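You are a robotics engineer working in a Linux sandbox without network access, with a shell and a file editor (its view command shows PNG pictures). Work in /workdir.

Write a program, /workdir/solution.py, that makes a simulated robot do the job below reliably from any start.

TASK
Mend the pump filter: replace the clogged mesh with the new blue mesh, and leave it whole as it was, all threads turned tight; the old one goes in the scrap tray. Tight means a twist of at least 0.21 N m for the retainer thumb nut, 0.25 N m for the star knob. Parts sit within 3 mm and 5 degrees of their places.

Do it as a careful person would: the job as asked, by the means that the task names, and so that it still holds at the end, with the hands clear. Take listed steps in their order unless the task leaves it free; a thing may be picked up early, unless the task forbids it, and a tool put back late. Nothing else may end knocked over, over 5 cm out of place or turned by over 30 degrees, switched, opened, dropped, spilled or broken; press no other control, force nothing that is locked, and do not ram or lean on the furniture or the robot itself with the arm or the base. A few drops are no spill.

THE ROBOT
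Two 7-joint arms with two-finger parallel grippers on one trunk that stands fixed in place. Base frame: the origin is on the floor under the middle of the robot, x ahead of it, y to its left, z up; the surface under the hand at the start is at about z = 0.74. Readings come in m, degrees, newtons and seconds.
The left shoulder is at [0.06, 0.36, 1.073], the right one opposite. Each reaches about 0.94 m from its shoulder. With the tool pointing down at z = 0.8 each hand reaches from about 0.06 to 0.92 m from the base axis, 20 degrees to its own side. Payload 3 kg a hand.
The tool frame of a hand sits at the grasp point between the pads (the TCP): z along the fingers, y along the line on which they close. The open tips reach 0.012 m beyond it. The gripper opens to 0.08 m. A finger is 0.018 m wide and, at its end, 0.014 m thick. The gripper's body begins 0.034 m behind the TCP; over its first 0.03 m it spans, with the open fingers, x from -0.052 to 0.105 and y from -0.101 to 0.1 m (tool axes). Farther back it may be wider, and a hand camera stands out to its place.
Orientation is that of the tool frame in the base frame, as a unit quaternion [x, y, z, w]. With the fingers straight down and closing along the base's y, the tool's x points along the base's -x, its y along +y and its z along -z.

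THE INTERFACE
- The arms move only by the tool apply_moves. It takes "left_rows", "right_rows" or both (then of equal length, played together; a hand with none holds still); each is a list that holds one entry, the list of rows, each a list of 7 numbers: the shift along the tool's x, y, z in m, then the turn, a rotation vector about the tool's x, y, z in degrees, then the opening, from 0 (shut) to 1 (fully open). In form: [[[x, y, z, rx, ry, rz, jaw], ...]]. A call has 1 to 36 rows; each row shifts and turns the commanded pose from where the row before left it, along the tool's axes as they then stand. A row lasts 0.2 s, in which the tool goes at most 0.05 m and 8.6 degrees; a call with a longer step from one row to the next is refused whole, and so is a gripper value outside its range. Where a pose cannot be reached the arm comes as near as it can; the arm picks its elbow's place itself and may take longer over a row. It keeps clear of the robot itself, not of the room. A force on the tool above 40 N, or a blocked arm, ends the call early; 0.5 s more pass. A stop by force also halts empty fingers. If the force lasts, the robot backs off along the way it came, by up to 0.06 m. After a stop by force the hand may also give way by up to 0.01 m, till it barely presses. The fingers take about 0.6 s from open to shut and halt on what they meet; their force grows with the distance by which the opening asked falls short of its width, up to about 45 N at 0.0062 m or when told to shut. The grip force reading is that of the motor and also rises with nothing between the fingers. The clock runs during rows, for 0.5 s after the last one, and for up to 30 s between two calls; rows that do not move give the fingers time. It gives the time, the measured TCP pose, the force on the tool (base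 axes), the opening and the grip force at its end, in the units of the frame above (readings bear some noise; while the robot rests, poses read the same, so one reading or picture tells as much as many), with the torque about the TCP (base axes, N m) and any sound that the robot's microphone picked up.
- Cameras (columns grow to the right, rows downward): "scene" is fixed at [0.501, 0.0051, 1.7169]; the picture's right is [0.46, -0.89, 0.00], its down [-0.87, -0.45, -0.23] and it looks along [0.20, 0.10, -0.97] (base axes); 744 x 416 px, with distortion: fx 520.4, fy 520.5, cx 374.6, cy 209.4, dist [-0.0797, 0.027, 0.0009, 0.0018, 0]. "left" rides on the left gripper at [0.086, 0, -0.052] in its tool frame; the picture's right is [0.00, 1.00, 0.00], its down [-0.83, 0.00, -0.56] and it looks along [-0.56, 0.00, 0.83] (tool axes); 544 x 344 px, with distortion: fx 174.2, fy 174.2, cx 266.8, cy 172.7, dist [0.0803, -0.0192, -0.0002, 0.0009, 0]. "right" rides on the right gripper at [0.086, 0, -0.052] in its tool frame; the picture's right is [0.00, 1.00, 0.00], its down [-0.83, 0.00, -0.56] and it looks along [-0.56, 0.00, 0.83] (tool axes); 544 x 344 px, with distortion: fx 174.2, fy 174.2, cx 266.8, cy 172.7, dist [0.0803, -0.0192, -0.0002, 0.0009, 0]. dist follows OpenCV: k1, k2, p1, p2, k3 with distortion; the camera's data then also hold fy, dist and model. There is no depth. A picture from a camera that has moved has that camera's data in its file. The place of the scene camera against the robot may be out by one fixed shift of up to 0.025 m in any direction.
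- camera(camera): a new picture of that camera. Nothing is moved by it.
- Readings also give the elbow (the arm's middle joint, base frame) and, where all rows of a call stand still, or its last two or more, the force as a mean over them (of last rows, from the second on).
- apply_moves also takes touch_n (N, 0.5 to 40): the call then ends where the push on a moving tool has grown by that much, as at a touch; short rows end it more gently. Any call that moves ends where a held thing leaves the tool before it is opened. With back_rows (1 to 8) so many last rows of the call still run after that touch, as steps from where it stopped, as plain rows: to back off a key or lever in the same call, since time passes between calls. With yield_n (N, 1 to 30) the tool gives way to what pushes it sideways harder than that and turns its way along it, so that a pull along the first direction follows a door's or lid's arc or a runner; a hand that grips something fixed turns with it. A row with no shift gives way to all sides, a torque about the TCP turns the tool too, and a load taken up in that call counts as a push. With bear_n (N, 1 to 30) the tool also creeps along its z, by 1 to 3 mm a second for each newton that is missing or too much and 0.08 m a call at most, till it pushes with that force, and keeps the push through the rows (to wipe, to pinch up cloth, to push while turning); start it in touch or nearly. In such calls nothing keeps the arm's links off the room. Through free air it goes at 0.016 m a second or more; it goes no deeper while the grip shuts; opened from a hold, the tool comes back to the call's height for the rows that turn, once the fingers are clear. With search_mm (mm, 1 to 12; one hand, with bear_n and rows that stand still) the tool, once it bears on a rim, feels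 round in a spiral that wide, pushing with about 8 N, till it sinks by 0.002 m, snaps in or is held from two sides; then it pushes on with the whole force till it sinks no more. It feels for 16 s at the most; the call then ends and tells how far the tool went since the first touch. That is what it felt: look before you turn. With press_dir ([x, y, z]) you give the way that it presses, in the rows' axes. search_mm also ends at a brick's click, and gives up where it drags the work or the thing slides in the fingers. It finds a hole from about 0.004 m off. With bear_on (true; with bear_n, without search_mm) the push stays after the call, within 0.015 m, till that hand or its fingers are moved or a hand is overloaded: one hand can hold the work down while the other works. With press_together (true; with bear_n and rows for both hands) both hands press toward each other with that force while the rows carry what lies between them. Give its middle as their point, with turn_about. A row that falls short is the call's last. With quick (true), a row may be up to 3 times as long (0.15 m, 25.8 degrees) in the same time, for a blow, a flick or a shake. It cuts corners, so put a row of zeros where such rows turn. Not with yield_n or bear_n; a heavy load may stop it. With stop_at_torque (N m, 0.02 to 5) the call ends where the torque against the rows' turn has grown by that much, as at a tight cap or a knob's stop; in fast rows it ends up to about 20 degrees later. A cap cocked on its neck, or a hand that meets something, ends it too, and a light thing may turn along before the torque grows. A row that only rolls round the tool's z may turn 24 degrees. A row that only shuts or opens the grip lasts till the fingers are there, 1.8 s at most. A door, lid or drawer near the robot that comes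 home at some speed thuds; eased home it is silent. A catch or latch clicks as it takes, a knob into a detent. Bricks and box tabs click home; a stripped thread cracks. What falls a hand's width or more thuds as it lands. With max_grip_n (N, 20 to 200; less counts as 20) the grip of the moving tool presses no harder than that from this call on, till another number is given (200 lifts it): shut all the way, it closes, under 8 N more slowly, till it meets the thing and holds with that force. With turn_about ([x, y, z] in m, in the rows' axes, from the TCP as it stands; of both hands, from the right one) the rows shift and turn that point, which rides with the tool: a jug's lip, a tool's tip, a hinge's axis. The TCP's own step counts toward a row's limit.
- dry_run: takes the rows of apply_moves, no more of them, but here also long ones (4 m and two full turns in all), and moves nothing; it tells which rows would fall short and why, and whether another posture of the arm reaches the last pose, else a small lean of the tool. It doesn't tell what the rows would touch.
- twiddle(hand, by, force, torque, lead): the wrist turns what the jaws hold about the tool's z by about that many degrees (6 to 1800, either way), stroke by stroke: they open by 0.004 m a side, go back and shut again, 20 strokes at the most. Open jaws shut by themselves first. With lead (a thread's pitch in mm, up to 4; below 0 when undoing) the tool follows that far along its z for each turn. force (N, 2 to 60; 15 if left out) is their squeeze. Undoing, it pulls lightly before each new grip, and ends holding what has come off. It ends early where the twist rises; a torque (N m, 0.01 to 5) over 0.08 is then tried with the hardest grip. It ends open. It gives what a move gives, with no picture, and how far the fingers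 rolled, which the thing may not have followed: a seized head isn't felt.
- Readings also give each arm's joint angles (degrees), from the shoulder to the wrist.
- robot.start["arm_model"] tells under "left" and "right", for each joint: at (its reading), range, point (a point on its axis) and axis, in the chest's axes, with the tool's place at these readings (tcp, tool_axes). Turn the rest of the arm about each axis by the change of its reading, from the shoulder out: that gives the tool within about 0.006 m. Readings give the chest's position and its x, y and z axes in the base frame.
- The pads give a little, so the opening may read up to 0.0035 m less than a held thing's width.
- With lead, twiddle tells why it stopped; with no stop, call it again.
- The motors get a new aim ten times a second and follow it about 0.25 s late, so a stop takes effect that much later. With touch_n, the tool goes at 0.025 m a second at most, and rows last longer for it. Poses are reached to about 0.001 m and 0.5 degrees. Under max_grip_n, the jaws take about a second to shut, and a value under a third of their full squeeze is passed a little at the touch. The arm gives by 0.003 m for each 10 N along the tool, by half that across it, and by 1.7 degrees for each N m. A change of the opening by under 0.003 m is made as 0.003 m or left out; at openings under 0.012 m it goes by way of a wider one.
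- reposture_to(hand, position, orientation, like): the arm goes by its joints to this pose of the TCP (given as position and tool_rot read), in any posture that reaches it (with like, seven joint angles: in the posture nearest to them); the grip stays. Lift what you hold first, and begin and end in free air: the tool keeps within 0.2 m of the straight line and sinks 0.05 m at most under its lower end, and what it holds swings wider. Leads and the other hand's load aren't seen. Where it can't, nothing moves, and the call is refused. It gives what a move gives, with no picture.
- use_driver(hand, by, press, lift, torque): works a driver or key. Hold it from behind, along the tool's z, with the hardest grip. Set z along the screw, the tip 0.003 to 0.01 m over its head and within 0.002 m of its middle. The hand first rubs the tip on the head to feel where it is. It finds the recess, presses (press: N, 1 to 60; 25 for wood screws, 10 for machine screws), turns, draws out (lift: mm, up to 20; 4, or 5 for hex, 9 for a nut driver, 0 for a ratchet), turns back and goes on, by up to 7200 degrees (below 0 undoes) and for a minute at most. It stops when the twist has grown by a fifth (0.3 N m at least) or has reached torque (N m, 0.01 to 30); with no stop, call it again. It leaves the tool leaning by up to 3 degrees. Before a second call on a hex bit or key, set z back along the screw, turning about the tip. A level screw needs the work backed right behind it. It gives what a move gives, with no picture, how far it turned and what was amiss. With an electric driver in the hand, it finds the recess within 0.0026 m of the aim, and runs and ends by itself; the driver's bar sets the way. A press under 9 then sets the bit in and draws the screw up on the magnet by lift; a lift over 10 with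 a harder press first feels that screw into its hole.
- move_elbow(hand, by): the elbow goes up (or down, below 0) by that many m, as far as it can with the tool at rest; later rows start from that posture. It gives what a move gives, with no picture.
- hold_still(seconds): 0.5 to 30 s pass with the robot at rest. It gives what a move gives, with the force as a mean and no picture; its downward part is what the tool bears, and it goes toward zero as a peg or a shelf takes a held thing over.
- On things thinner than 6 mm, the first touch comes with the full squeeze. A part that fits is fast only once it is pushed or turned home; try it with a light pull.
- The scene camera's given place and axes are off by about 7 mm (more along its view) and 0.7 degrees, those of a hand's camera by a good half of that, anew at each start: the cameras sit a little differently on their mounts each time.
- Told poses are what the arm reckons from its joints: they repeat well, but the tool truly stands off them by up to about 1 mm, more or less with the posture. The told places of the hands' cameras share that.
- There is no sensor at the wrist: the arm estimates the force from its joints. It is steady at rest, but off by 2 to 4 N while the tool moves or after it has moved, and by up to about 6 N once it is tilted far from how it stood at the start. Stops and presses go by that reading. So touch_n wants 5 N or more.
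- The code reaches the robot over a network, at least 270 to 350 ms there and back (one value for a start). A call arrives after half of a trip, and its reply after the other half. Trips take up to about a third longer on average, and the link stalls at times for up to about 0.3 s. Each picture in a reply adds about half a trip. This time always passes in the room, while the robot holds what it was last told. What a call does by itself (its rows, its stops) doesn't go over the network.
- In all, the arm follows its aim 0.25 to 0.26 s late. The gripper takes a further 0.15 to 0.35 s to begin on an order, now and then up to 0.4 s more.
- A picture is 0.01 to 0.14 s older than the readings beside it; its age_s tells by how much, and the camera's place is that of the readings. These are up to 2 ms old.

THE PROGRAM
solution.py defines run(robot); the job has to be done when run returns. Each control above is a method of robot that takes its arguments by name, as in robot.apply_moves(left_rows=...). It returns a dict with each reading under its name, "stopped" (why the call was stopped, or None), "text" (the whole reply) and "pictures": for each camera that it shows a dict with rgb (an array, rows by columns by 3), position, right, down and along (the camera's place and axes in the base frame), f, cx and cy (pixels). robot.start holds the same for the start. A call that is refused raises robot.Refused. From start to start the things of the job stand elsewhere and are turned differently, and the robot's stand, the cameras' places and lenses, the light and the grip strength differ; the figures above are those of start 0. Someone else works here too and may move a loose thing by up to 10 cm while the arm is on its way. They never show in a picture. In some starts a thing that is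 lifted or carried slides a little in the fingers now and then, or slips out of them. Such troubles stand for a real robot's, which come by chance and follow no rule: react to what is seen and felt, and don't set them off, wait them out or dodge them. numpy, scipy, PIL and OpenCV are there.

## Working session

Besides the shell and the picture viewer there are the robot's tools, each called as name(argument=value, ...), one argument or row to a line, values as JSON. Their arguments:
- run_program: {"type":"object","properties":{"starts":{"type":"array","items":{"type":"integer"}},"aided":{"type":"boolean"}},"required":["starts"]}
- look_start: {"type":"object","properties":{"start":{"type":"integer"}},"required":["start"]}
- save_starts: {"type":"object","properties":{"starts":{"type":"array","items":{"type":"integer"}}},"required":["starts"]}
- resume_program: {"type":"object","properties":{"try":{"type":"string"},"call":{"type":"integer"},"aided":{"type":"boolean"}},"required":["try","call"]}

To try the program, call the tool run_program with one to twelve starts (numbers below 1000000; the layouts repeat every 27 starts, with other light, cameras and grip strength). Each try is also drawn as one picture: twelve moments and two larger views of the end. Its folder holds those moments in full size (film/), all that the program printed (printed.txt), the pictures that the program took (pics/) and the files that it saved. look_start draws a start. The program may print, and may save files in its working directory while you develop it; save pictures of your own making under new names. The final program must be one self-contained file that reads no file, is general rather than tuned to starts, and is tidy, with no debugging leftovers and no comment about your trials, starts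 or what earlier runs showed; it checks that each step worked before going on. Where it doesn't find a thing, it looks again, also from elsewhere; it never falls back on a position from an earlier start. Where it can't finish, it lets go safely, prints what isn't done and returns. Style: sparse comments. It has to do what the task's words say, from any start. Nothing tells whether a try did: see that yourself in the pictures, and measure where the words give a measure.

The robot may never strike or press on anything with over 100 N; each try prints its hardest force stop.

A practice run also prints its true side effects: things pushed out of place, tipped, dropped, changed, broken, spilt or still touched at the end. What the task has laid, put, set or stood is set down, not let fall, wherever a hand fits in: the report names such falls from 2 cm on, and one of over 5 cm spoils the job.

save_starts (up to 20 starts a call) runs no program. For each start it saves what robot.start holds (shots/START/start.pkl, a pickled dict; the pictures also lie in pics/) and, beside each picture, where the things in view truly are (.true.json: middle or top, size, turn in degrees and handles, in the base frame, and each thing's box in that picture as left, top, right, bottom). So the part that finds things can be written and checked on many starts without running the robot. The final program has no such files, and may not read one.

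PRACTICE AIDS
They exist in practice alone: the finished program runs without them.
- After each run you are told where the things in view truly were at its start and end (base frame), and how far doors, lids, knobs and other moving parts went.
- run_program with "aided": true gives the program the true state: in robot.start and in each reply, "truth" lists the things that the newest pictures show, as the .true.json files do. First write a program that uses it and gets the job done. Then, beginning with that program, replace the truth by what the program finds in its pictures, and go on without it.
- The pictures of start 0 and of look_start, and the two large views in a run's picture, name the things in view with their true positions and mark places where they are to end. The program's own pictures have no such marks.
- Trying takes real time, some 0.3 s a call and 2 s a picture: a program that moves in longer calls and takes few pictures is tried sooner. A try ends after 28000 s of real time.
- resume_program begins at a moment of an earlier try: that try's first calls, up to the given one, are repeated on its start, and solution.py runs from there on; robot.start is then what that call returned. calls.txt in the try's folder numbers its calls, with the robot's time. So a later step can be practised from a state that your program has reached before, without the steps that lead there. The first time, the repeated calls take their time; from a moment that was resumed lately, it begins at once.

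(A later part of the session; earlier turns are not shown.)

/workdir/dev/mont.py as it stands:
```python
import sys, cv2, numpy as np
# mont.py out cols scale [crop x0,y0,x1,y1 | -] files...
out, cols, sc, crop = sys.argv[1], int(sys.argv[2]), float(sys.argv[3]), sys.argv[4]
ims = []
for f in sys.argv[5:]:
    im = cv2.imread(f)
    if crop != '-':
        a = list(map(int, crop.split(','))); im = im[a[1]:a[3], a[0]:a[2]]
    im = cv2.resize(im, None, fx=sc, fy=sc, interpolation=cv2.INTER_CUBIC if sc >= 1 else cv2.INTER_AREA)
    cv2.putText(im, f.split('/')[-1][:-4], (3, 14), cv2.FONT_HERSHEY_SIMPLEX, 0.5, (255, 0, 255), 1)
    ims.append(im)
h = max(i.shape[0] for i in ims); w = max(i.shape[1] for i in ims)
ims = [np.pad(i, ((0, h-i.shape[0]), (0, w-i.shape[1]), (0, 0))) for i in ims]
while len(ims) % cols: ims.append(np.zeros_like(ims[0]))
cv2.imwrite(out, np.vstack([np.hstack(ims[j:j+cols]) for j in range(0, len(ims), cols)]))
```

```bash
cd /workdir; for s in 0 17 4 26 14 15; do echo == $s; grep -E "^@|>>" runs/007_start$s/log.txt | cut -c1-170; done
```

```text
== 0
@ open yaw 67.8 Tz 0.01 knob -112.0 block -112.0 [0.72, -0.054] g 0.1 None
@ shut yaw 68.2 Tz -0.16 knob -112.0 block -112.0 [0.72, -0.054] g 45.2 None
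@ tighten yaw 67.0 Tz -0.06 knob -113.0 block -112.0 [0.72, -0.054] g 44.8 None
@ tighten yaw 65.5 Tz 0.24 knob -115.0 block -112.0 [0.719, -0.054] g 44.9 None
@ tighten yaw 64.0 Tz 0.22 knob -116.0 block -112.0 [0.719, -0.054] g 44.9 None
@ tighten yaw 62.5 Tz 0.2 knob -117.0 block -112.0 [0.72, -0.054] g 45.4 None
@ tighten yaw 61.1 Tz 0.21 knob -119.0 block -112.0 [0.72, -0.053] g 44.9 None
@ tighten yaw 59.7 Tz 0.18 knob -120.0 block -112.0 [0.72, -0.053] g 44.6 None
@ tighten yaw 58.2 Tz 0.1 knob -122.0 block -112.0 [0.72, -0.053] g 44.7 None
@ tighten yaw 56.6 Tz 0.21 knob -123.0 block -113.0 [0.72, -0.053] g 45.2 None
@ tighten yaw 51.4 Tz -0.07 knob -128.0 block -114.0 [0.721, -0.054] g 45.1 None
@ tighten yaw 46.7 Tz 0.25 knob -133.0 block -116.0 [0.721, -0.054] g 44.7 None
@ tighten yaw 41.9 Tz 0.47 knob -138.0 block -117.0 [0.721, -0.054] g 44.4 None
@ tighten yaw 36.9 Tz -0.15 knob -142.0 block -118.0 [0.72, -0.055] g 45.0 None
@ tighten yaw 32.3 Tz 0.24 knob -147.0 block -119.0 [0.719, -0.054] g 45.3 None
@ tighten yaw 26.8 Tz 0.48 knob -153.0 block -122.0 [0.72, -0.053] g 44.4 None
== 17
@ open yaw 66.3 Tz -0.06 knob -54.0 block -54.0 [0.69, -0.078] g 0.1 None
@ shut yaw 66.3 Tz -0.18 knob -54.0 block -55.0 [0.69, -0.077] g 40.5 None
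@ undo yaw 68.0 Tz 0.01 knob -52.0 block -55.0 [0.69, -0.077] g 40.9 None
@ undo yaw 70.0 Tz -0.01 knob -50.0 block -55.0 [0.689, -0.077] g 40.2 None
@ undo yaw 72.3 Tz 0.09 knob -48.0 block -55.0 [0.69, -0.076] g 39.9 None
@ undo yaw 74.2 Tz -0.05 knob -46.0 block -55.0 [0.69, -0.076] g 40.0 None
@ undo yaw 76.0 Tz -0.12 knob -44.0 block -55.0 [0.69, -0.076] g 39.9 None
@ undo yaw 78.1 Tz 0.11 knob -42.0 block -55.0 [0.69, -0.076] g 40.0 None
@ undo yaw 86.1 Tz -0.04 knob -35.0 block -55.0 [0.689, -0.076] g 40.0 None
@ undo yaw 94.3 Tz -0.13 knob -26.0 block -55.0 [0.689, -0.076] g 40.0 None
@ undo yaw 102.2 Tz 0.06 knob -18.0 block -55.0 [0.689, -0.076] g 39.9 None
@ undo yaw 110.4 Tz 0.03 knob -10.0 block -55.0 [0.689, -0.076] g 40.0 None
@ redo yaw 102.3 Tz -0.02 knob -18.0 block -55.0 [0.689, -0.076] g 39.7 None
@ redo yaw 94.5 Tz 0.07 knob -26.0 block -55.0 [0.689, -0.076] g 39.2 None
@ redo yaw 86.3 Tz 0.05 knob -34.0 block -55.0 [0.689, -0.076] g 39.7 None
@ redo yaw 83.7 Tz -0.04 knob -37.0 block -55.0 [0.689, -0.076] g 40.0 None
@ redo yaw 80.3 Tz -0.02 knob -40.0 block -55.0 [0.689, -0.076] g 40.5 None
@ redo yaw 77.4 Tz 0.21 knob -43.0 block -55.0 [0.689, -0.076] g 39.7 None
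@ redo yaw 74.4 Tz 0.0 knob -47.0 block -55.0 [0.689, -0.076] g 39.4 None
@ redo yaw 71.4 Tz 0.18 knob -49.0 block -55.0 [0.689, -0.076] g 40.0 None
@ redo yaw 68.7 Tz 0.14 knob -52.0 block -55.0 [0.69, -0.076] g 39.5 None
@ redo yaw 65.6 Tz 0.35 knob -55.0 block -56.0 [0.69, -0.076] g 40.1 None
@ redo yaw 62.4 Tz 0.1 knob -58.0 block -57.0 [0.69, -0.077] g 40.3 None
@ redo yaw 59.6 Tz 0.2 knob -61.0 block -57.0 [0.69, -0.076] g 40.7 None
@ redo yaw 56.6 Tz 0.18 knob -64.0 block -58.0 [0.691, -0.077] g 40.3 None
@ redo yaw 53.9 Tz 0.14 knob -67.0 block -59.0 [0.691, -0.077] g 40.0 None
@ redo yaw 50.6 Tz 0.32 knob -70.0 block -60.0 [0.691, -0.078] g 40.2 None
@ redo yaw 47.6 Tz 0.01 knob -73.0 block -60.0 [0.691, -0.078] g 39.7 None
== 4
@ open yaw 56.9 Tz -0.08 knob -63.0 block -63.0 [0.737, -0.12] g 0.1 None
@ shut yaw 57.0 Tz -0.15 knob -62.0 block -63.0 [0.737, -0.119] g 46.3 None
@ undone yaw 147.4 Tz -0.03 knob 28.0 block -63.0 [0.737, -0.119] g 45.4 None
   >> fingers rolled: 86.0
   >> strokes: 3
   >> stopped: the twist at the wrist rose to the torque asked for
@ twiddle 0.25 yaw 110.6 Tz -0.14 knob -69.0 block -63.0 [0.737, -0.119] g 0.0 STOP
@ shut yaw 57.4 Tz 0.01 knob -108.0 block -67.0 [0.738, -0.12] g 46.4 None
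@ undone yaw 147.0 Tz -0.13 knob -18.0 block -65.0 [0.737, -0.12] g 45.6 None
   >> fingers rolled: 41.0
   >> strokes: 2
   >> stopped: the twist at the wrist rose to the torque asked for
@ twiddle 0.35 yaw 131.0 Tz -0.02 knob -75.0 block -65.0 [0.737, -0.12] g 0.1 STOP
@ shut yaw 57.1 Tz 0.55 knob -137.0 block -84.0 [0.737, -0.12] g 45.6 None
@ undone yaw 147.4 Tz -0.06 knob -48.0 block -78.0 [0.738, -0.121] g 46.1 None
   >> fingers rolled: 67.0
   >> strokes: 2
   >> stopped: the twist at the wrist rose to the torque asked for
@ twiddle 0.5 yaw 117.2 Tz -0.1 knob -105.0 block -79.0 [0.737, -0.122] g 0.0 STOP
@ shut yaw 57.5 Tz 0.02 knob -151.0 block -93.0 [0.737, -0.12] g 46.4 None
== 26
@ open yaw 76.9 Tz 0.17 knob -43.0 block -43.0 [0.708, -0.144] g 0.0 None
@ shut yaw 76.9 Tz -0.07 knob -43.0 block -43.0 [0.708, -0.144] g 21.6 None
@ undone yaw 166.8 Tz 0.04 knob 46.0 block -43.0 [0.708, -0.144] g 21.1 None
@ pre yaw 136.6 Tz 0.02 knob 16.0 block -43.0 [0.708, -0.144] g 20.7 None
   >> stopped in row 17 (right hand): the torque grew by the amount asked; the commanded pose is now the measured one
@ stop 0.25 yaw 74.4 Tz -0.16 knob -46.0 block -43.0 [0.708, -0.144] g 20.7 STOP
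@ undone yaw 164.8 Tz 0.05 knob 44.0 block -43.0 [0.708, -0.144] g 20.2 None
@ pre yaw 134.5 Tz -0.04 knob 14.0 block -43.0 [0.708, -0.144] g 20.8 None
   >> stopped in row 16 (right hand): the torque grew by the amount asked; the commanded pose is now the measured one
@ stop 0.35 yaw 73.5 Tz 0.07 knob -47.0 block -43.0 [0.708, -0.144] g 21.0 STOP
@ undone yaw 163.7 Tz 0.09 knob 43.0 block -43.0 [0.708, -0.144] g 20.5 None
@ pre yaw 133.8 Tz 0.02 knob 14.0 block -43.0 [0.708, -0.144] g 20.8 None
   >> stopped in row 18 (right hand): the torque grew by the amount asked; the commanded pose is now the measured one
@ stop 0.45 yaw 65.8 Tz -0.01 knob -54.0 block -43.0 [0.708, -0.144] g 20.5 STOP
== 14
@ open yaw 54.0 Tz 0.0 knob -66.0 block -66.0 [0.729, -0.063] g 0.1 None
@ shut yaw 54.1 Tz -0.11 knob -65.0 block -66.0 [0.728, -0.063] g 35.2 None
@ undone yaw 143.9 Tz -0.08 knob 24.0 block -66.0 [0.728, -0.063] g 35.1 None
@ pre yaw 114.0 Tz -0.04 knob -5.0 block -66.0 [0.728, -0.063] g 34.5 None
   >> stopped in row 20 (right hand): the torque grew by the amount asked; the commanded pose is now the measured one
@ stop 0.25 yaw 59.1 Tz -0.15 knob -60.0 block -65.0 [0.728, -0.062] g 35.3 STOP
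@ undone yaw 149.4 Tz 0.03 knob 30.0 block -66.0 [0.728, -0.062] g 34.9 None
@ pre yaw 119.7 Tz -0.09 knob 0.0 block -66.0 [0.728, -0.062] g 35.3 None
   >> stopped in row 24 (right hand): the torque grew by the amount asked; the commanded pose is now the measured one
@ stop 0.35 yaw 52.3 Tz -0.03 knob -67.0 block -65.0 [0.728, -0.062] g 35.3 STOP
@ undone yaw 142.6 Tz -0.07 knob 23.0 block -66.0 [0.728, -0.062] g 34.8 None
@ pre yaw 112.6 Tz -0.01 knob -7.0 block -66.0 [0.728, -0.062] g 34.9 None
   >> stopped in row 26 (right hand): the torque grew by the amount asked; the commanded pose is now the measured one
@ stop 0.45 yaw 40.2 Tz -0.33 knob -78.0 block -66.0 [0.728, -0.062] g 34.7 STOP
== 15
@ open yaw 76.9 Tz 0.11 knob -103.0 block -103.0 [0.734, -0.173] g 0.1 None
@ shut yaw 77.0 Tz 0.12 knob -102.0 block -103.0 [0.734, -0.173] g 42.0 None
@ undone yaw 166.9 Tz 0.09 knob -13.0 block -102.0 [0.733, -0.173] g 41.7 None
@ pre yaw 136.8 Tz 0.02 knob -43.0 block -102.0 [0.733, -0.173] g 41.7 None
   >> stopped in row 7 (right hand): the torque grew by the amount asked; the commanded pose is now the measured one
@ stop 0.25 yaw 72.8 Tz -0.05 knob -107.0 block -102.0 [0.733, -0.173] g 42.0 STOP
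@ undone yaw 163.4 Tz 0.01 knob -16.0 block -102.0 [0.733, -0.173] g 41.8 None
@ pre yaw 133.2 Tz 0.1 knob -46.0 block -102.0 [0.733, -0.173] g 42.7 None
   >> stopped in row 7 (right hand): the torque grew by the amount asked; the commanded pose is now the measured one
@ stop 0.35 yaw 68.0 Tz 0.09 knob -112.0 block -102.0 [0.733, -0.173] g 42.5 STOP
@ undone yaw 158.5 Tz 0.11 knob -21.0 block -101.0 [0.733, -0.173] g 42.2 None
@ pre yaw 128.3 Tz 0.05 knob -51.0 block -101.0 [0.733, -0.173] g 41.5 None
   >> stopped in row 7 (right hand): the torque grew by the amount asked; the commanded pose is now the measured one
@ stop 0.45 yaw 57.1 Tz -0.18 knob -122.0 block -104.0 [0.733, -0.173] g 41.7 STOP
```

```bash
cd /workdir
cd runs; python3 /workdir/dev/mont.py /workdir/tmp/a.png 3 1.0 - 006_start4/x_{cal0,nut_parked2,ret_parked2}.png 006_start26/x_{cal0,blue1,knob_parked2}.png 006_start17/x_{bowl_parked2,nut_again,ret_again}.png 006_start17/x_{shut,blue2,old_left}.png
```

```text
(no output)
```

View /workdir/tmp/a.png

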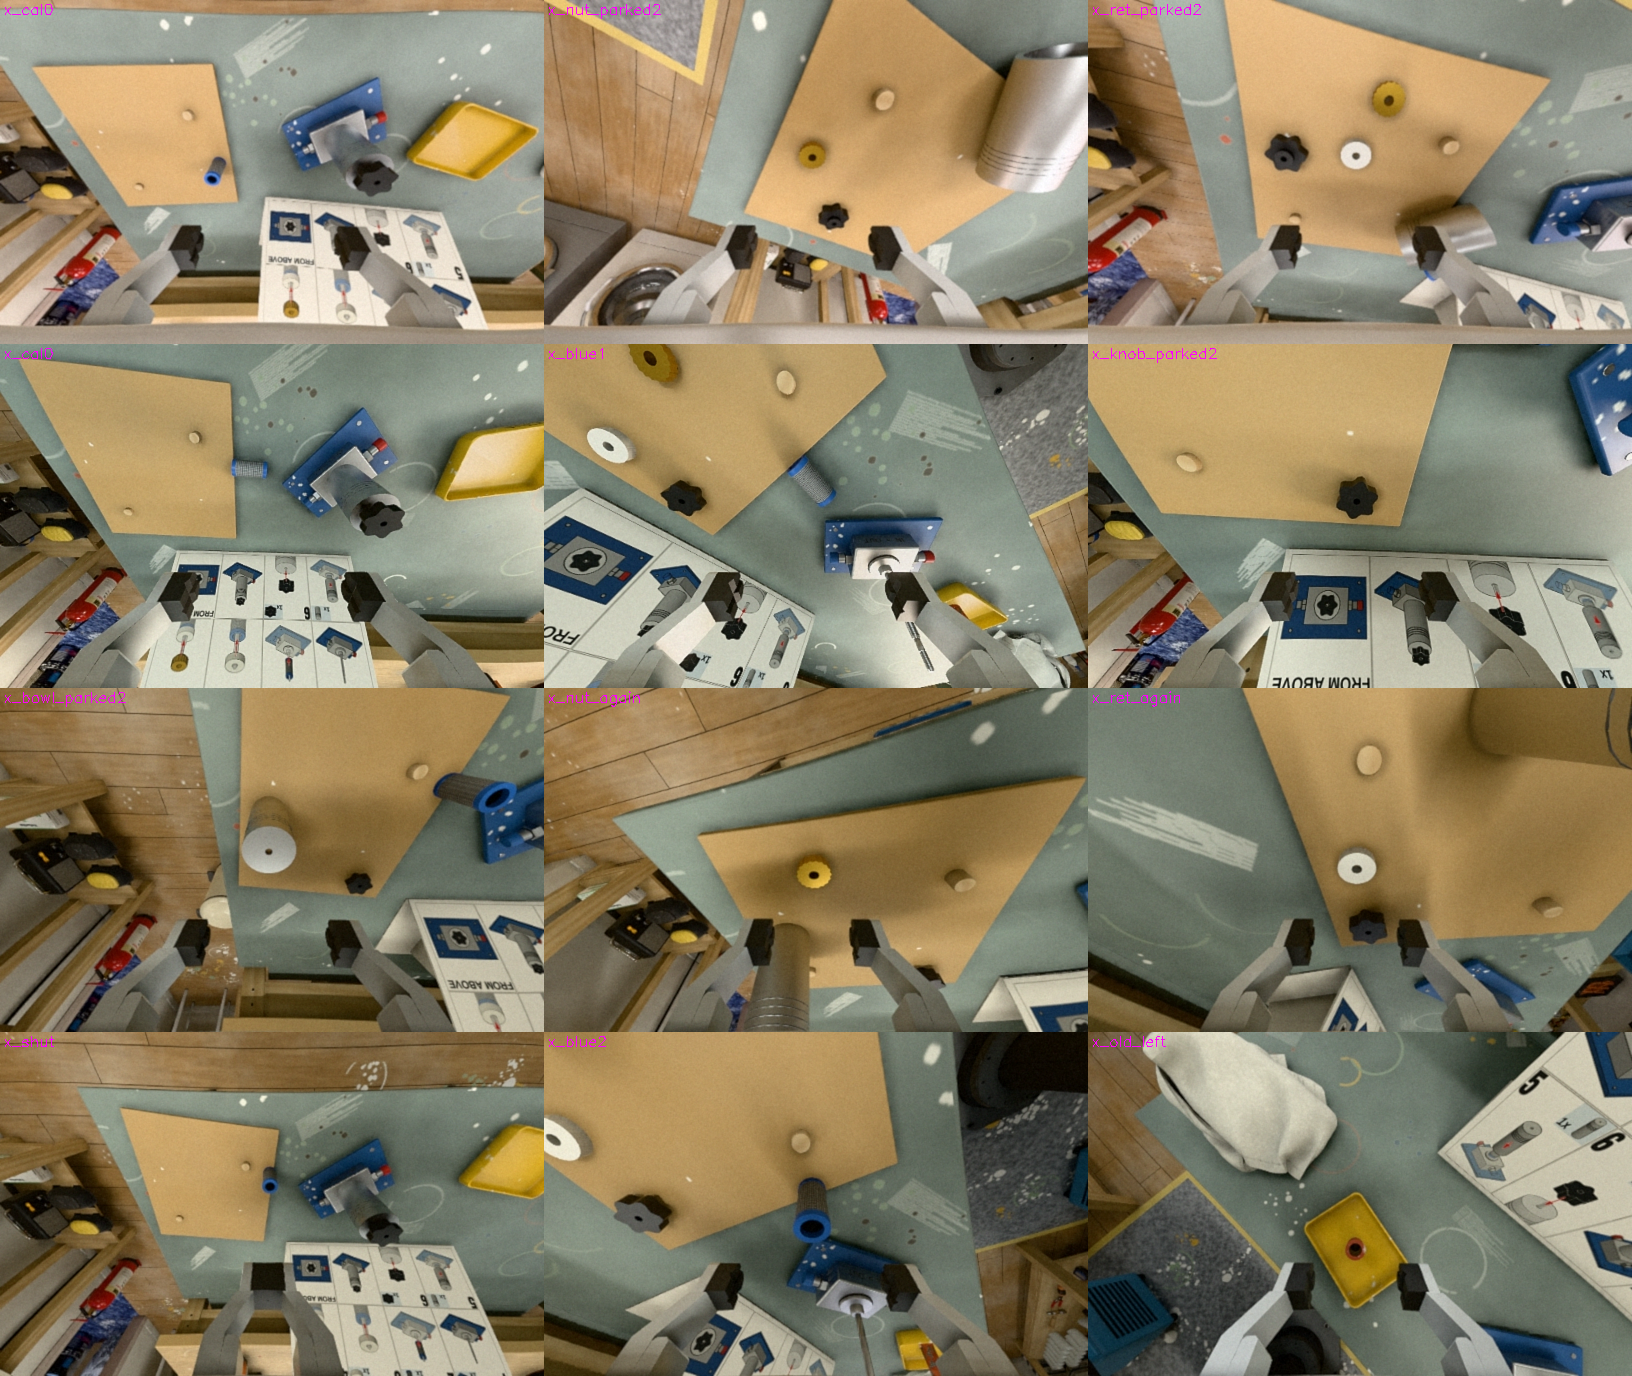

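```bash
cd /workdir; ls; ls dev runs; cat dev/explib.py
```

```text
dev
pics
runs
shots
solution.py
start0
tmp
dev:
e1.py
e2.py
e3.py
e4.py
e5.py
explib.py
handview.py
kin.py
lay.py
lg.py
mk.sh
mont.py

runs:
003_start0
004_start0
005_start0
005_start10
005_start17
006_start0
006_start17
006_start26
006_start4
007_start0
007_start14
007_start15
007_start17
007_start26
007_start4
import numpy as np, cv2, pickle, json, time
T0 = time.time()
def LOG(*a):
    with open('log.txt', 'a') as f: print(*a, file=f)
from scipy.spatial.transform import Rotation as Rot
np.set_printoptions(precision=4, suppress=True, linewidth=160)
DOWN = np.diag([-1.0, 1.0, -1.0])
def rz(d): return Rot.from_euler('z', d, degrees=True).as_matrix()
def ry(d): return Rot.from_euler('y', d, degrees=True).as_matrix()
def rx(d): return Rot.from_euler('x', d, degrees=True).as_matrix()
def pose(yaw=0, pitch=0):
    return rz(yaw) @ ry(-pitch) @ DOWN
class X:
    def __init__(s, robot):
        s.robot = robot; s.last = robot.start; s.n = 0; s.truth = {}
        s.jaw = {h: min(1.0, robot.start[h+'_gripper_width']/0.08) for h in ('left', 'right')}
        s.take(robot.start)
    def take(s, r):
        if 'left_position' in r: s.last = r
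        t = r.get('truth')
        if t:
            for th in (t['things'] if isinstance(t, dict) else t): s.truth[th['name']] = th
        return r
    def p(s, h): return np.array(s.last[h+'_position'])
    def R(s, h): return Rot.from_quat(s.last[h+'_tool_rot']).as_matrix()
    def show(s, h, tag=''):
        r = s.last
        if 1: LOG('[%.0f]' % (time.time()-T0), tag, h, 't', r['clock'], 'p', s.p(h), 'rot', Rot.from_matrix(s.R(h) @ DOWN).as_euler('ZYX', degrees=True).round(1), 'F', r[h+'_wrist_force'], 'T', r[h+'_wrist_torque'], 'w', r[h+'_gripper_width'], 'g', r[h+'_finger_force'], 'q', r[h+'_joint angles'], 'stop', r['stopped'])
    def extra(s, r):
        for l in r['text'].split('\n'):
            if not l.startswith(('left_', 'right_', 'chest', 'clock')) and 'allow a turn' not in l: LOG('   >>', l)
    def rows(s, h, p, R, jaw, step=0.035, turn=7.0):
        p0, R0 = s.p(h), s.R(h)
        rv = Rot.from_matrix(R0.T @ R).as_rotvec()
        n = max(1, int(np.ceil(max(np.linalg.norm(p-p0)/step, np.degrees(np.linalg.norm(rv))/turn))))
        out = []
        for i in range(n):
            Ri = R0 @ Rot.from_rotvec(rv*i/n).as_matrix()
            out.append([*map(float, Ri.T @ (p-p0)/n), *map(float, np.degrees(rv)/n), jaw])
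        return out
    def move(s, h, p=None, R=None, jaw=None, step=0.035, turn=7.0, tag='move', **kw):
        p = s.p(h) if p is None else np.array(p, float); R = s.R(h) if R is None else R
        if jaw is not None: s.jaw[h] = jaw
        rows = s.rows(h, p, R, s.jaw[h], step, turn)
        for i in range(0, len(rows), 36):
            r = s.take(s.robot.apply_moves(**{h+'_rows': [rows[i:i+36]]}, **kw))
            if r['stopped']: break
        s.show(h, tag); s.extra(r)
        return r
    def raw(s, h, rows, tag='raw', **kw):
        s.jaw[h] = rows[-1][6]
        r = s.take(s.robot.apply_moves(**{h+'_rows': [rows]}, **kw)); s.show(h, tag); s.extra(r); return r
    def grip(s, h, jaw, **kw):
        return s.raw(h, [[0, 0, 0, 0, 0, 0, jaw]], tag='grip', **kw)
    def twiddle(s, h, **kw):
        r = s.take(s.robot.twiddle(hand=h, **kw)); s.show(h, 'twiddle'); s.extra(r); return r
    def snap(s, cam, name):
        r = s.take(s.robot.camera(camera=cam))
        pic = r['pictures'][cam]
        d = dict(pic); d['truth'] = r.get('truth')
        for h in ('left', 'right'):
            d[h+'_p'] = s.p(h); d[h+'_R'] = s.R(h); d[h+'_w'] = s.last[h+'_gripper_width']
        pickle.dump(d, open(f'x_{name}.pkl', 'wb'))
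        cv2.imwrite(f'x_{name}.png', pic['rgb'][:, :, ::-1])
        return r
    def tell(s):
        for k, v in s.truth.items():
            if any(w in k for w in ('mesh', 'retainer', 'bowl', 'knob', 'block')): LOG('   truth', v['name'], v.get('centre'), v.get('yaw'), v.get('tilt'), v.get('foot_top_z'))
    def q7(s, h): return s.last[h+'_joint angles'][6]
    def roll(s, h, deg, dz=0.0, jaw=None, step=24.0, tail=0, **kw):
        n = int(np.ceil(abs(deg)/step))
        if jaw is None: jaw = s.jaw[h]
        return s.raw(h, [[0, 0, dz/n, 0, 0, deg/n, jaw]]*n + [[0, 0, 0, 0, 0, 0, jaw]]*tail, tag='roll', **kw)
    def yaw(s, h): return Rot.from_matrix(s.R(h) @ DOWN).as_euler('ZYX', degrees=True)[0]
```

```bash
cd /workdir; cat dev/e4.py; cat dev/kin.py; cat dev/lay.py; cat dev/mont.py; cat dev/lg.py
```

```text
def rect_dist(d, yaw, x0, x1, y1):
    a = np.radians(yaw); u = -(d[0]*np.cos(a) + d[1]*np.sin(a)); v = -d[0]*np.sin(a) + d[1]*np.cos(a)
    return np.hypot(max(x0-u, u-x1, 0), max(abs(v)-y1, 0))
def clear(p, yaw, zt, obs):
    m = 1
    for o, r, top in obs:
        d = o - p
        m = min(m, rect_dist(d, yaw, -0.025, 0.025, 0.06) - r)
        if top > zt + 0.026: m = min(m, rect_dist(d, yaw, -0.035, 0.035, 0.105) - r, rect_dist(d, yaw, 0, 0.11, 0.02) - r)
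    return m
def run(robot):
    x = X(robot); h = 'right'
    c = np.array(x.truth['star knob']['centre'])[:2]
    def at(p, z): return [p[0], p[1], z]
    def shot(n): x.snap(h, n); x.tell()
    def yawto(y):
        d = (y - x.yaw(h) + 180) % 360 - 180
        if x.q7(h) - d > 110: d += 360
        if x.q7(h) - d < -205: d -= 360
        if abs(d) > 10: x.roll(h, -d)
    def go(p, z, yaw, **k): yawto(yaw); return x.move(h, at(p, z), pose(yaw), **k)
    x.grip(h, 0.0); x.snap(h, 'shut'); x.grip(h, 1.0)
    go(c + [-0.03, -0.12], 1.0, 0); shot('cal0')
    for i, y in enumerate((200, 110, 20, -70)):
        go(c, 0.95, y); shot(f'cal{i+1}')
    B = x.truth['parts board']; m = np.array(x.truth['blue mesh']['centre'])[:2]
    Rb = rz(B['yaw'])[:2, :2]; bc = np.array(B['centre'][:2])
    obs = [(c, 0.03, 0.9), (m, 0.02, 0.81)] + [(bc + Rb @ np.array(k), 0.015, 0.76) for k in ((0.075, 0.08), (-0.075, -0.08))]
    grid = [bc + Rb @ np.array([a, b]) for a in np.arange(-0.09, 0.091, 0.015) for b in np.arange(-0.10, 0.101, 0.02)]
    grid = [g for g in grid if np.hypot(g[0]-0.06, g[1]+0.36) < 0.76]
    spots = {}
    for name, zt, r, top in (('bowl', 0.838, 0.03, 0.85), ('knob', 0.763, 0.022, 0.77), ('nut', 0.761, 0.015, 0.765), ('ret', 0.763, 0.016, 0.76)):
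        best = max(((min(clear(g, y, zt, obs), 0.04) + (0.1*np.linalg.norm(g-m) if name == 'bowl' else 0) - abs(y)*1e-5, tuple(g), y) for g in grid for y in range(-60, 121, 15)))
        spots[name] = (np.array(best[1]), best[2]); obs.append((np.array(best[1]), r, top)); LOG(name, best)
    def undo(z, opening, first, name):
        go(c, 0.95, -70); x.roll(h, 100 - x.q7(h)); y0 = x.yaw(h)
        x.move(h, at(c, z + 0.02), pose(y0), jaw=opening); x.move(h, at(c, z), pose(y0), step=0.01)
        for i in range(14):
            rows = [[0]*7] + [[0, 0, -0.00083/13, 0, 0, -300/13, 0]]*13 + [[0]*7]
            back = [[0]*6 + [opening]] + [[0, 0, 0, 0, 0, 300/13, opening]]*13
            if i < first:
                x.raw(h, rows + back, max_grip_n=30)
            else:
                x.raw(h, rows, max_grip_n=30)
                r = x.move(h, x.p(h) + [0, 0, 0.006], step=0.003, touch_n=7)
                if not r['stopped']: break
                x.raw(h, back)
            z += 0.00083
            x.move(h, at(c, z), pose(y0))
        LOG(name, 'strokes', i+1); shot(name + '_free')
        x.move(h, at(c, 0.93), step=0.008, touch_n=12)
    def park(name, zhi, zt):
        p, y = spots[name]
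        x.move(h, at(c, zhi)); go(c, zhi, 0); shot(name + '_off')
        go(p, zhi, y); x.move(h, at(p, zt + 0.015)); x.move(h, at(p, zt - 0.01), step=0.005, touch_n=6)
        spots[name] = (p, y, x.p(h)[2]); shot(name + '_down')
        x.grip(h, 0.85); x.move(h, at(p, zt + 0.04)); shot(name + '_parked1'); x.move(h, at(p, zt + 0.10)); shot(name + '_parked2')
        x.move(h, at(p, 0.95), jaw=1.0)
    undo(0.895, 0.7, 6, 'knob'); park('knob', 0.95, 0.763)
    go(c, 0.95, 0); shot('bowl_on'); x.move(h, at(c, 0.872)); x.grip(h, 0.0, max_grip_n=30)
    x.move(h, at(c, 0.89), step=0.005, touch_n=20); park('bowl', 1.0, 0.838)
    go(c, 0.95, 0); shot('nut_on')
    undo(0.869, 0.55, 2, 'nut'); park('nut', 0.95, 0.762)
    go(c, 0.95, 0); shot('ret_on'); x.move(h, at(c, 0.875), jaw=0.6)
    x.move(h, at(c, 0.852), step=0.004, touch_n=6); LOG('palm touch', x.p(h))
    x.move(h, x.p(h) + [0, 0, 0.0015]); zr = x.p(h)[2]; shot('ret_at'); x.grip(h, 0.0, max_grip_n=25)
    x.move(h, at(c, 0.88), step=0.005, touch_n=15); shot('ret_up'); park('ret', 0.95, zr - 0.097)
    go(c, 0.95, 0); shot('old_on')
    hd = np.degrees(np.arctan2(c[1] + 0.36, c[0] - 0.06))
    def lean(hd): return pose(hd, 42) @ rz(180)
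    def tcp(p, z, R): return np.array(at(p, z)) - R @ np.array([0, 0, 0.003])
    yawto(hd + 180); R = lean(hd)
    x.move(h, tcp(c, 0.93, R), R, jaw=0.6); shot('old_lean1')
    x.move(h, tcp(c, 0.87, R), R); shot('old_lean2')
    x.move(h, tcp(c, 0.836, R), R, step=0.005, touch_n=6); shot('old_lean3'); x.grip(h, 0.0, max_grip_n=25)
    x.move(h, tcp(c, 0.86, R), R, step=0.005, touch_n=25); shot('old_lean4')
    x.move(h, tcp(c, 0.96, R), R, step=0.015); shot('old_lean5')
    x.move('left', x.p('left') + [-0.15, 0.15, 0.05])
    t = np.array(x.truth['scrap']['top'][:2]); hd = np.degrees(np.arctan2(t[1] + 0.36, t[0] - 0.06)); R = lean(hd)
    x.move(h, tcp(t, 0.96, R), R); x.move(h, tcp(t, 0.81, R), R); shot('old_tray')
    x.move(h, tcp(t, 0.785, R), R, step=0.005, touch_n=6); x.grip(h, 0.6); x.move(h, tcp(t, 0.95, R), R); shot('old_left')
    x.move(h, at(c, 0.96), pose(hd + 180), jaw=1.0); go(c, 0.95, 0); shot('bare0')
    x.move(h, at(c - [0.05, 0], 0.86)); shot('bare1'); x.move(h, at(c - [0.05, 0], 0.82), pose(0, 10)); shot('bare2')
    x.move(h, at(c - [0.05, 0], 0.95), pose(0))
    # blue mesh
    m = np.array(x.truth['blue mesh']['centre'])[:2]
    y = max(range(-60, 121, 15), key=lambda y: min(clear(m, y, 0.81, obs[:1] + obs[2:]), 0.04) - abs(y)*1e-5)
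    go(m, 0.95, y); x.move(h, at(m, 0.90)); shot('blue1'); x.move(h, at(m, 0.85)); shot('blue2')
    m = np.array(x.truth['blue mesh']['centre'])[:2]
    x.move(h, at(m, 0.8125), jaw=0.6, step=0.01); shot('blue3'); x.grip(h, 0.0, max_grip_n=25)
    x.move(h, at(m, 0.975)); shot('blue_held'); go(c, 0.975, 0); shot('blue_over')
    x.move(h, at(c, 0.88), step=0.01, touch_n=6); x.move(h, at(c, zr), step=0.004, touch_n=6); shot('blue_low')
    x.grip(h, 0.6); x.move(h, at(c, 0.92)); shot('blue_in')
    def fetch(name, zhi, jaw):
        p, y, z = spots[name]
        go(p, 0.95, y); x.move(h, at(p, z + 0.06), jaw=jaw); shot(name + '_again'); x.move(h, at(p, z)); x.grip(h, 0.0, max_grip_n=25)
        x.move(h, at(p, zhi)); go(c, zhi, 0); shot(name + '_over')
    fetch('ret', 0.93, 0.6)
    x.move(h, at(c, zr), step=0.004, touch_n=6); shot('ret_low'); x.grip(h, 0.6); x.move(h, at(c, 0.95)); shot('ret_in')
    fetch('nut', 0.93, 0.55); go(c, 0.93, 225)
    x.move(h, at(c, 0.86), step=0.004, touch_n=6); shot('nut_low')
    for i in range(3):
        x.raw(h, [[0]*7] + [[0, 0, 0, 0, 0, 20, 0]]*14 + [[0]*7], max_grip_n=25, bear_n=5, stop_at_torque=0.25); shot(f'nut_turn{i}')
        x.raw(h, [[0]*6 + [0.55]]); x.roll(h, -195 - x.q7(h)); x.move(h, at(c, x.p(h)[2]), pose(x.yaw(h)))
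import numpy as np, pickle
from scipy.spatial.transform import Rotation as Rot
from scipy.optimize import least_squares
from explib import rz, ry, DOWN, pose
S = pickle.load(open('/workdir/shots/0/start.pkl', 'rb'))
def fk(h, q):
    m = S['arm_model'][h]; R = np.eye(3); t = np.zeros(3); pts = []
    for a, p, ax, qq in zip(m['at'], m['point'], m['axis'], q):
        p = np.array(p); pts.append(R @ p + t + [0, 0, 1.073])
        r = Rot.from_rotvec(np.radians(qq - a)*np.array(ax)).as_matrix()
        t = t + R @ (p - r @ p); R = R @ r
    return R @ np.array(m['tcp']) + t + [0, 0, 1.073], R @ np.array(m['tool_axes']).T, np.array(pts)
def ik(h, p, R, q0):
    rg = np.array(S['arm_model'][h]['range'])
    def f(q):
        a, b, _ = fk(h, q)
        return np.r_[(a-p)*1000, np.degrees(Rot.from_matrix(b @ R.T).as_rotvec())*5, (q-q0)*1e-3, q[2]*3e-3]
    s = least_squares(f, np.clip(q0, rg[:, 0]+3.1, rg[:, 1]-3.1), bounds=(rg[:, 0]+3, rg[:, 1]-3))
    return s.x, np.linalg.norm(s.fun[:6])
if __name__ == '__main__':
    np.set_printoptions(precision=0, suppress=True, linewidth=150)
    for r in (0.52, 0.58, 0.66, 0.72, 0.8, 0.86, 0.9):
        for z in (0.797, 0.84, 0.96):
            q = np.array([10, 40, 0, 80, 0, 60, -170.])
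            hd = 15; p = np.array([0.06+r*np.cos(np.radians(hd)), -0.36+r*np.sin(np.radians(hd)), z])
            for th in (20, 40, 55):
                q, e = ik('right', p, pose(hd, th) @ rz(180), q)
            print(r, z, q, round(e, 1), 'wrist z %.3f' % fk('right', q)[2][5][2])
import pickle, json, numpy as np
L={}
for i in range(27):
    T={}
    for c in ('scene','left','right'):
        for th in json.load(open(f'/workdir/shots/{i}/pics/000_{c}.true.json'))['things']: T[th['name']]=th
    L[i]=T
if __name__=='__main__':
  for i,T in L.items():
    s=pickle.load(open(f'/workdir/shots/{i}/start.pkl','rb'))
    def d(n):
        if n not in T: return '   -   '
        c=np.array(T[n].get('centre',T[n].get('top')))
        return '(%.3f %6.3f y%4d R%.3f L%.3f)'%(c[0],c[1],T[n].get('yaw',0),np.hypot(c[0]-.06,c[1]+.36),np.hypot(c[0]-.06,c[1]-.36))
    lf=T.get('pump filter leaflet',{})
    print('%2d'%i,'blk',d('pump filter block'),'mesh',d('blue mesh')[:13],d('blue mesh')[20:26],'tray',d('scrap'),'brd',d('parts board')[:19],'leaf',lf.get('centre','')[:2],lf.get('yaw',''), s['chest position'][2])
import sys, cv2, numpy as np
# mont.py out cols scale [crop x0,y0,x1,y1 | -] files...
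out, cols, sc, crop = sys.argv[1], int(sys.argv[2]), float(sys.argv[3]), sys.argv[4]
ims = []
for f in sys.argv[5:]:
    im = cv2.imread(f)
    if crop != '-':
        a = list(map(int, crop.split(','))); im = im[a[1]:a[3], a[0]:a[2]]
    im = cv2.resize(im, None, fx=sc, fy=sc, interpolation=cv2.INTER_CUBIC if sc >= 1 else cv2.INTER_AREA)
    cv2.putText(im, f.split('/')[-1][:-4], (3, 14), cv2.FONT_HERSHEY_SIMPLEX, 0.5, (255, 0, 255), 1)
    ims.append(im)
h = max(i.shape[0] for i in ims); w = max(i.shape[1] for i in ims)
ims = [np.pad(i, ((0, h-i.shape[0]), (0, w-i.shape[1]), (0, 0))) for i in ims]
while len(ims) % cols: ims.append(np.zeros_like(ims[0]))
cv2.imwrite(out, np.vstack([np.hstack(ims[j:j+cols]) for j in range(0, len(ims), cols)]))
import sys,re
# lg.py run from to [truth words]
ls=open(f'/workdir/runs/{sys.argv[1]}/log.txt').read().split('\n')
a,b=float(sys.argv[2]),float(sys.argv[3]); words=sys.argv[4:]; t=0; seen={}
for l in ls:
    m=re.search(r' t ([\d.]+) ',l)
    if m: t=float(m.group(1))
    if l.startswith('   truth'):
        k=l.split('[')[0]; new=seen.get(k)!=l; seen[k]=l
        if new and a<=t<=b and any(w in k for w in words): print(l)
        continue
    if a<=t<=b and 'stops so far' not in l and 'changed by as much' not in l:
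        l=re.sub(r' q \[.*?\]','',l); l=re.sub(r' stop None','',l); l=re.sub(r' stop .*',' STOP',l); l=l.replace('right ','')
        print(l[:170])
```

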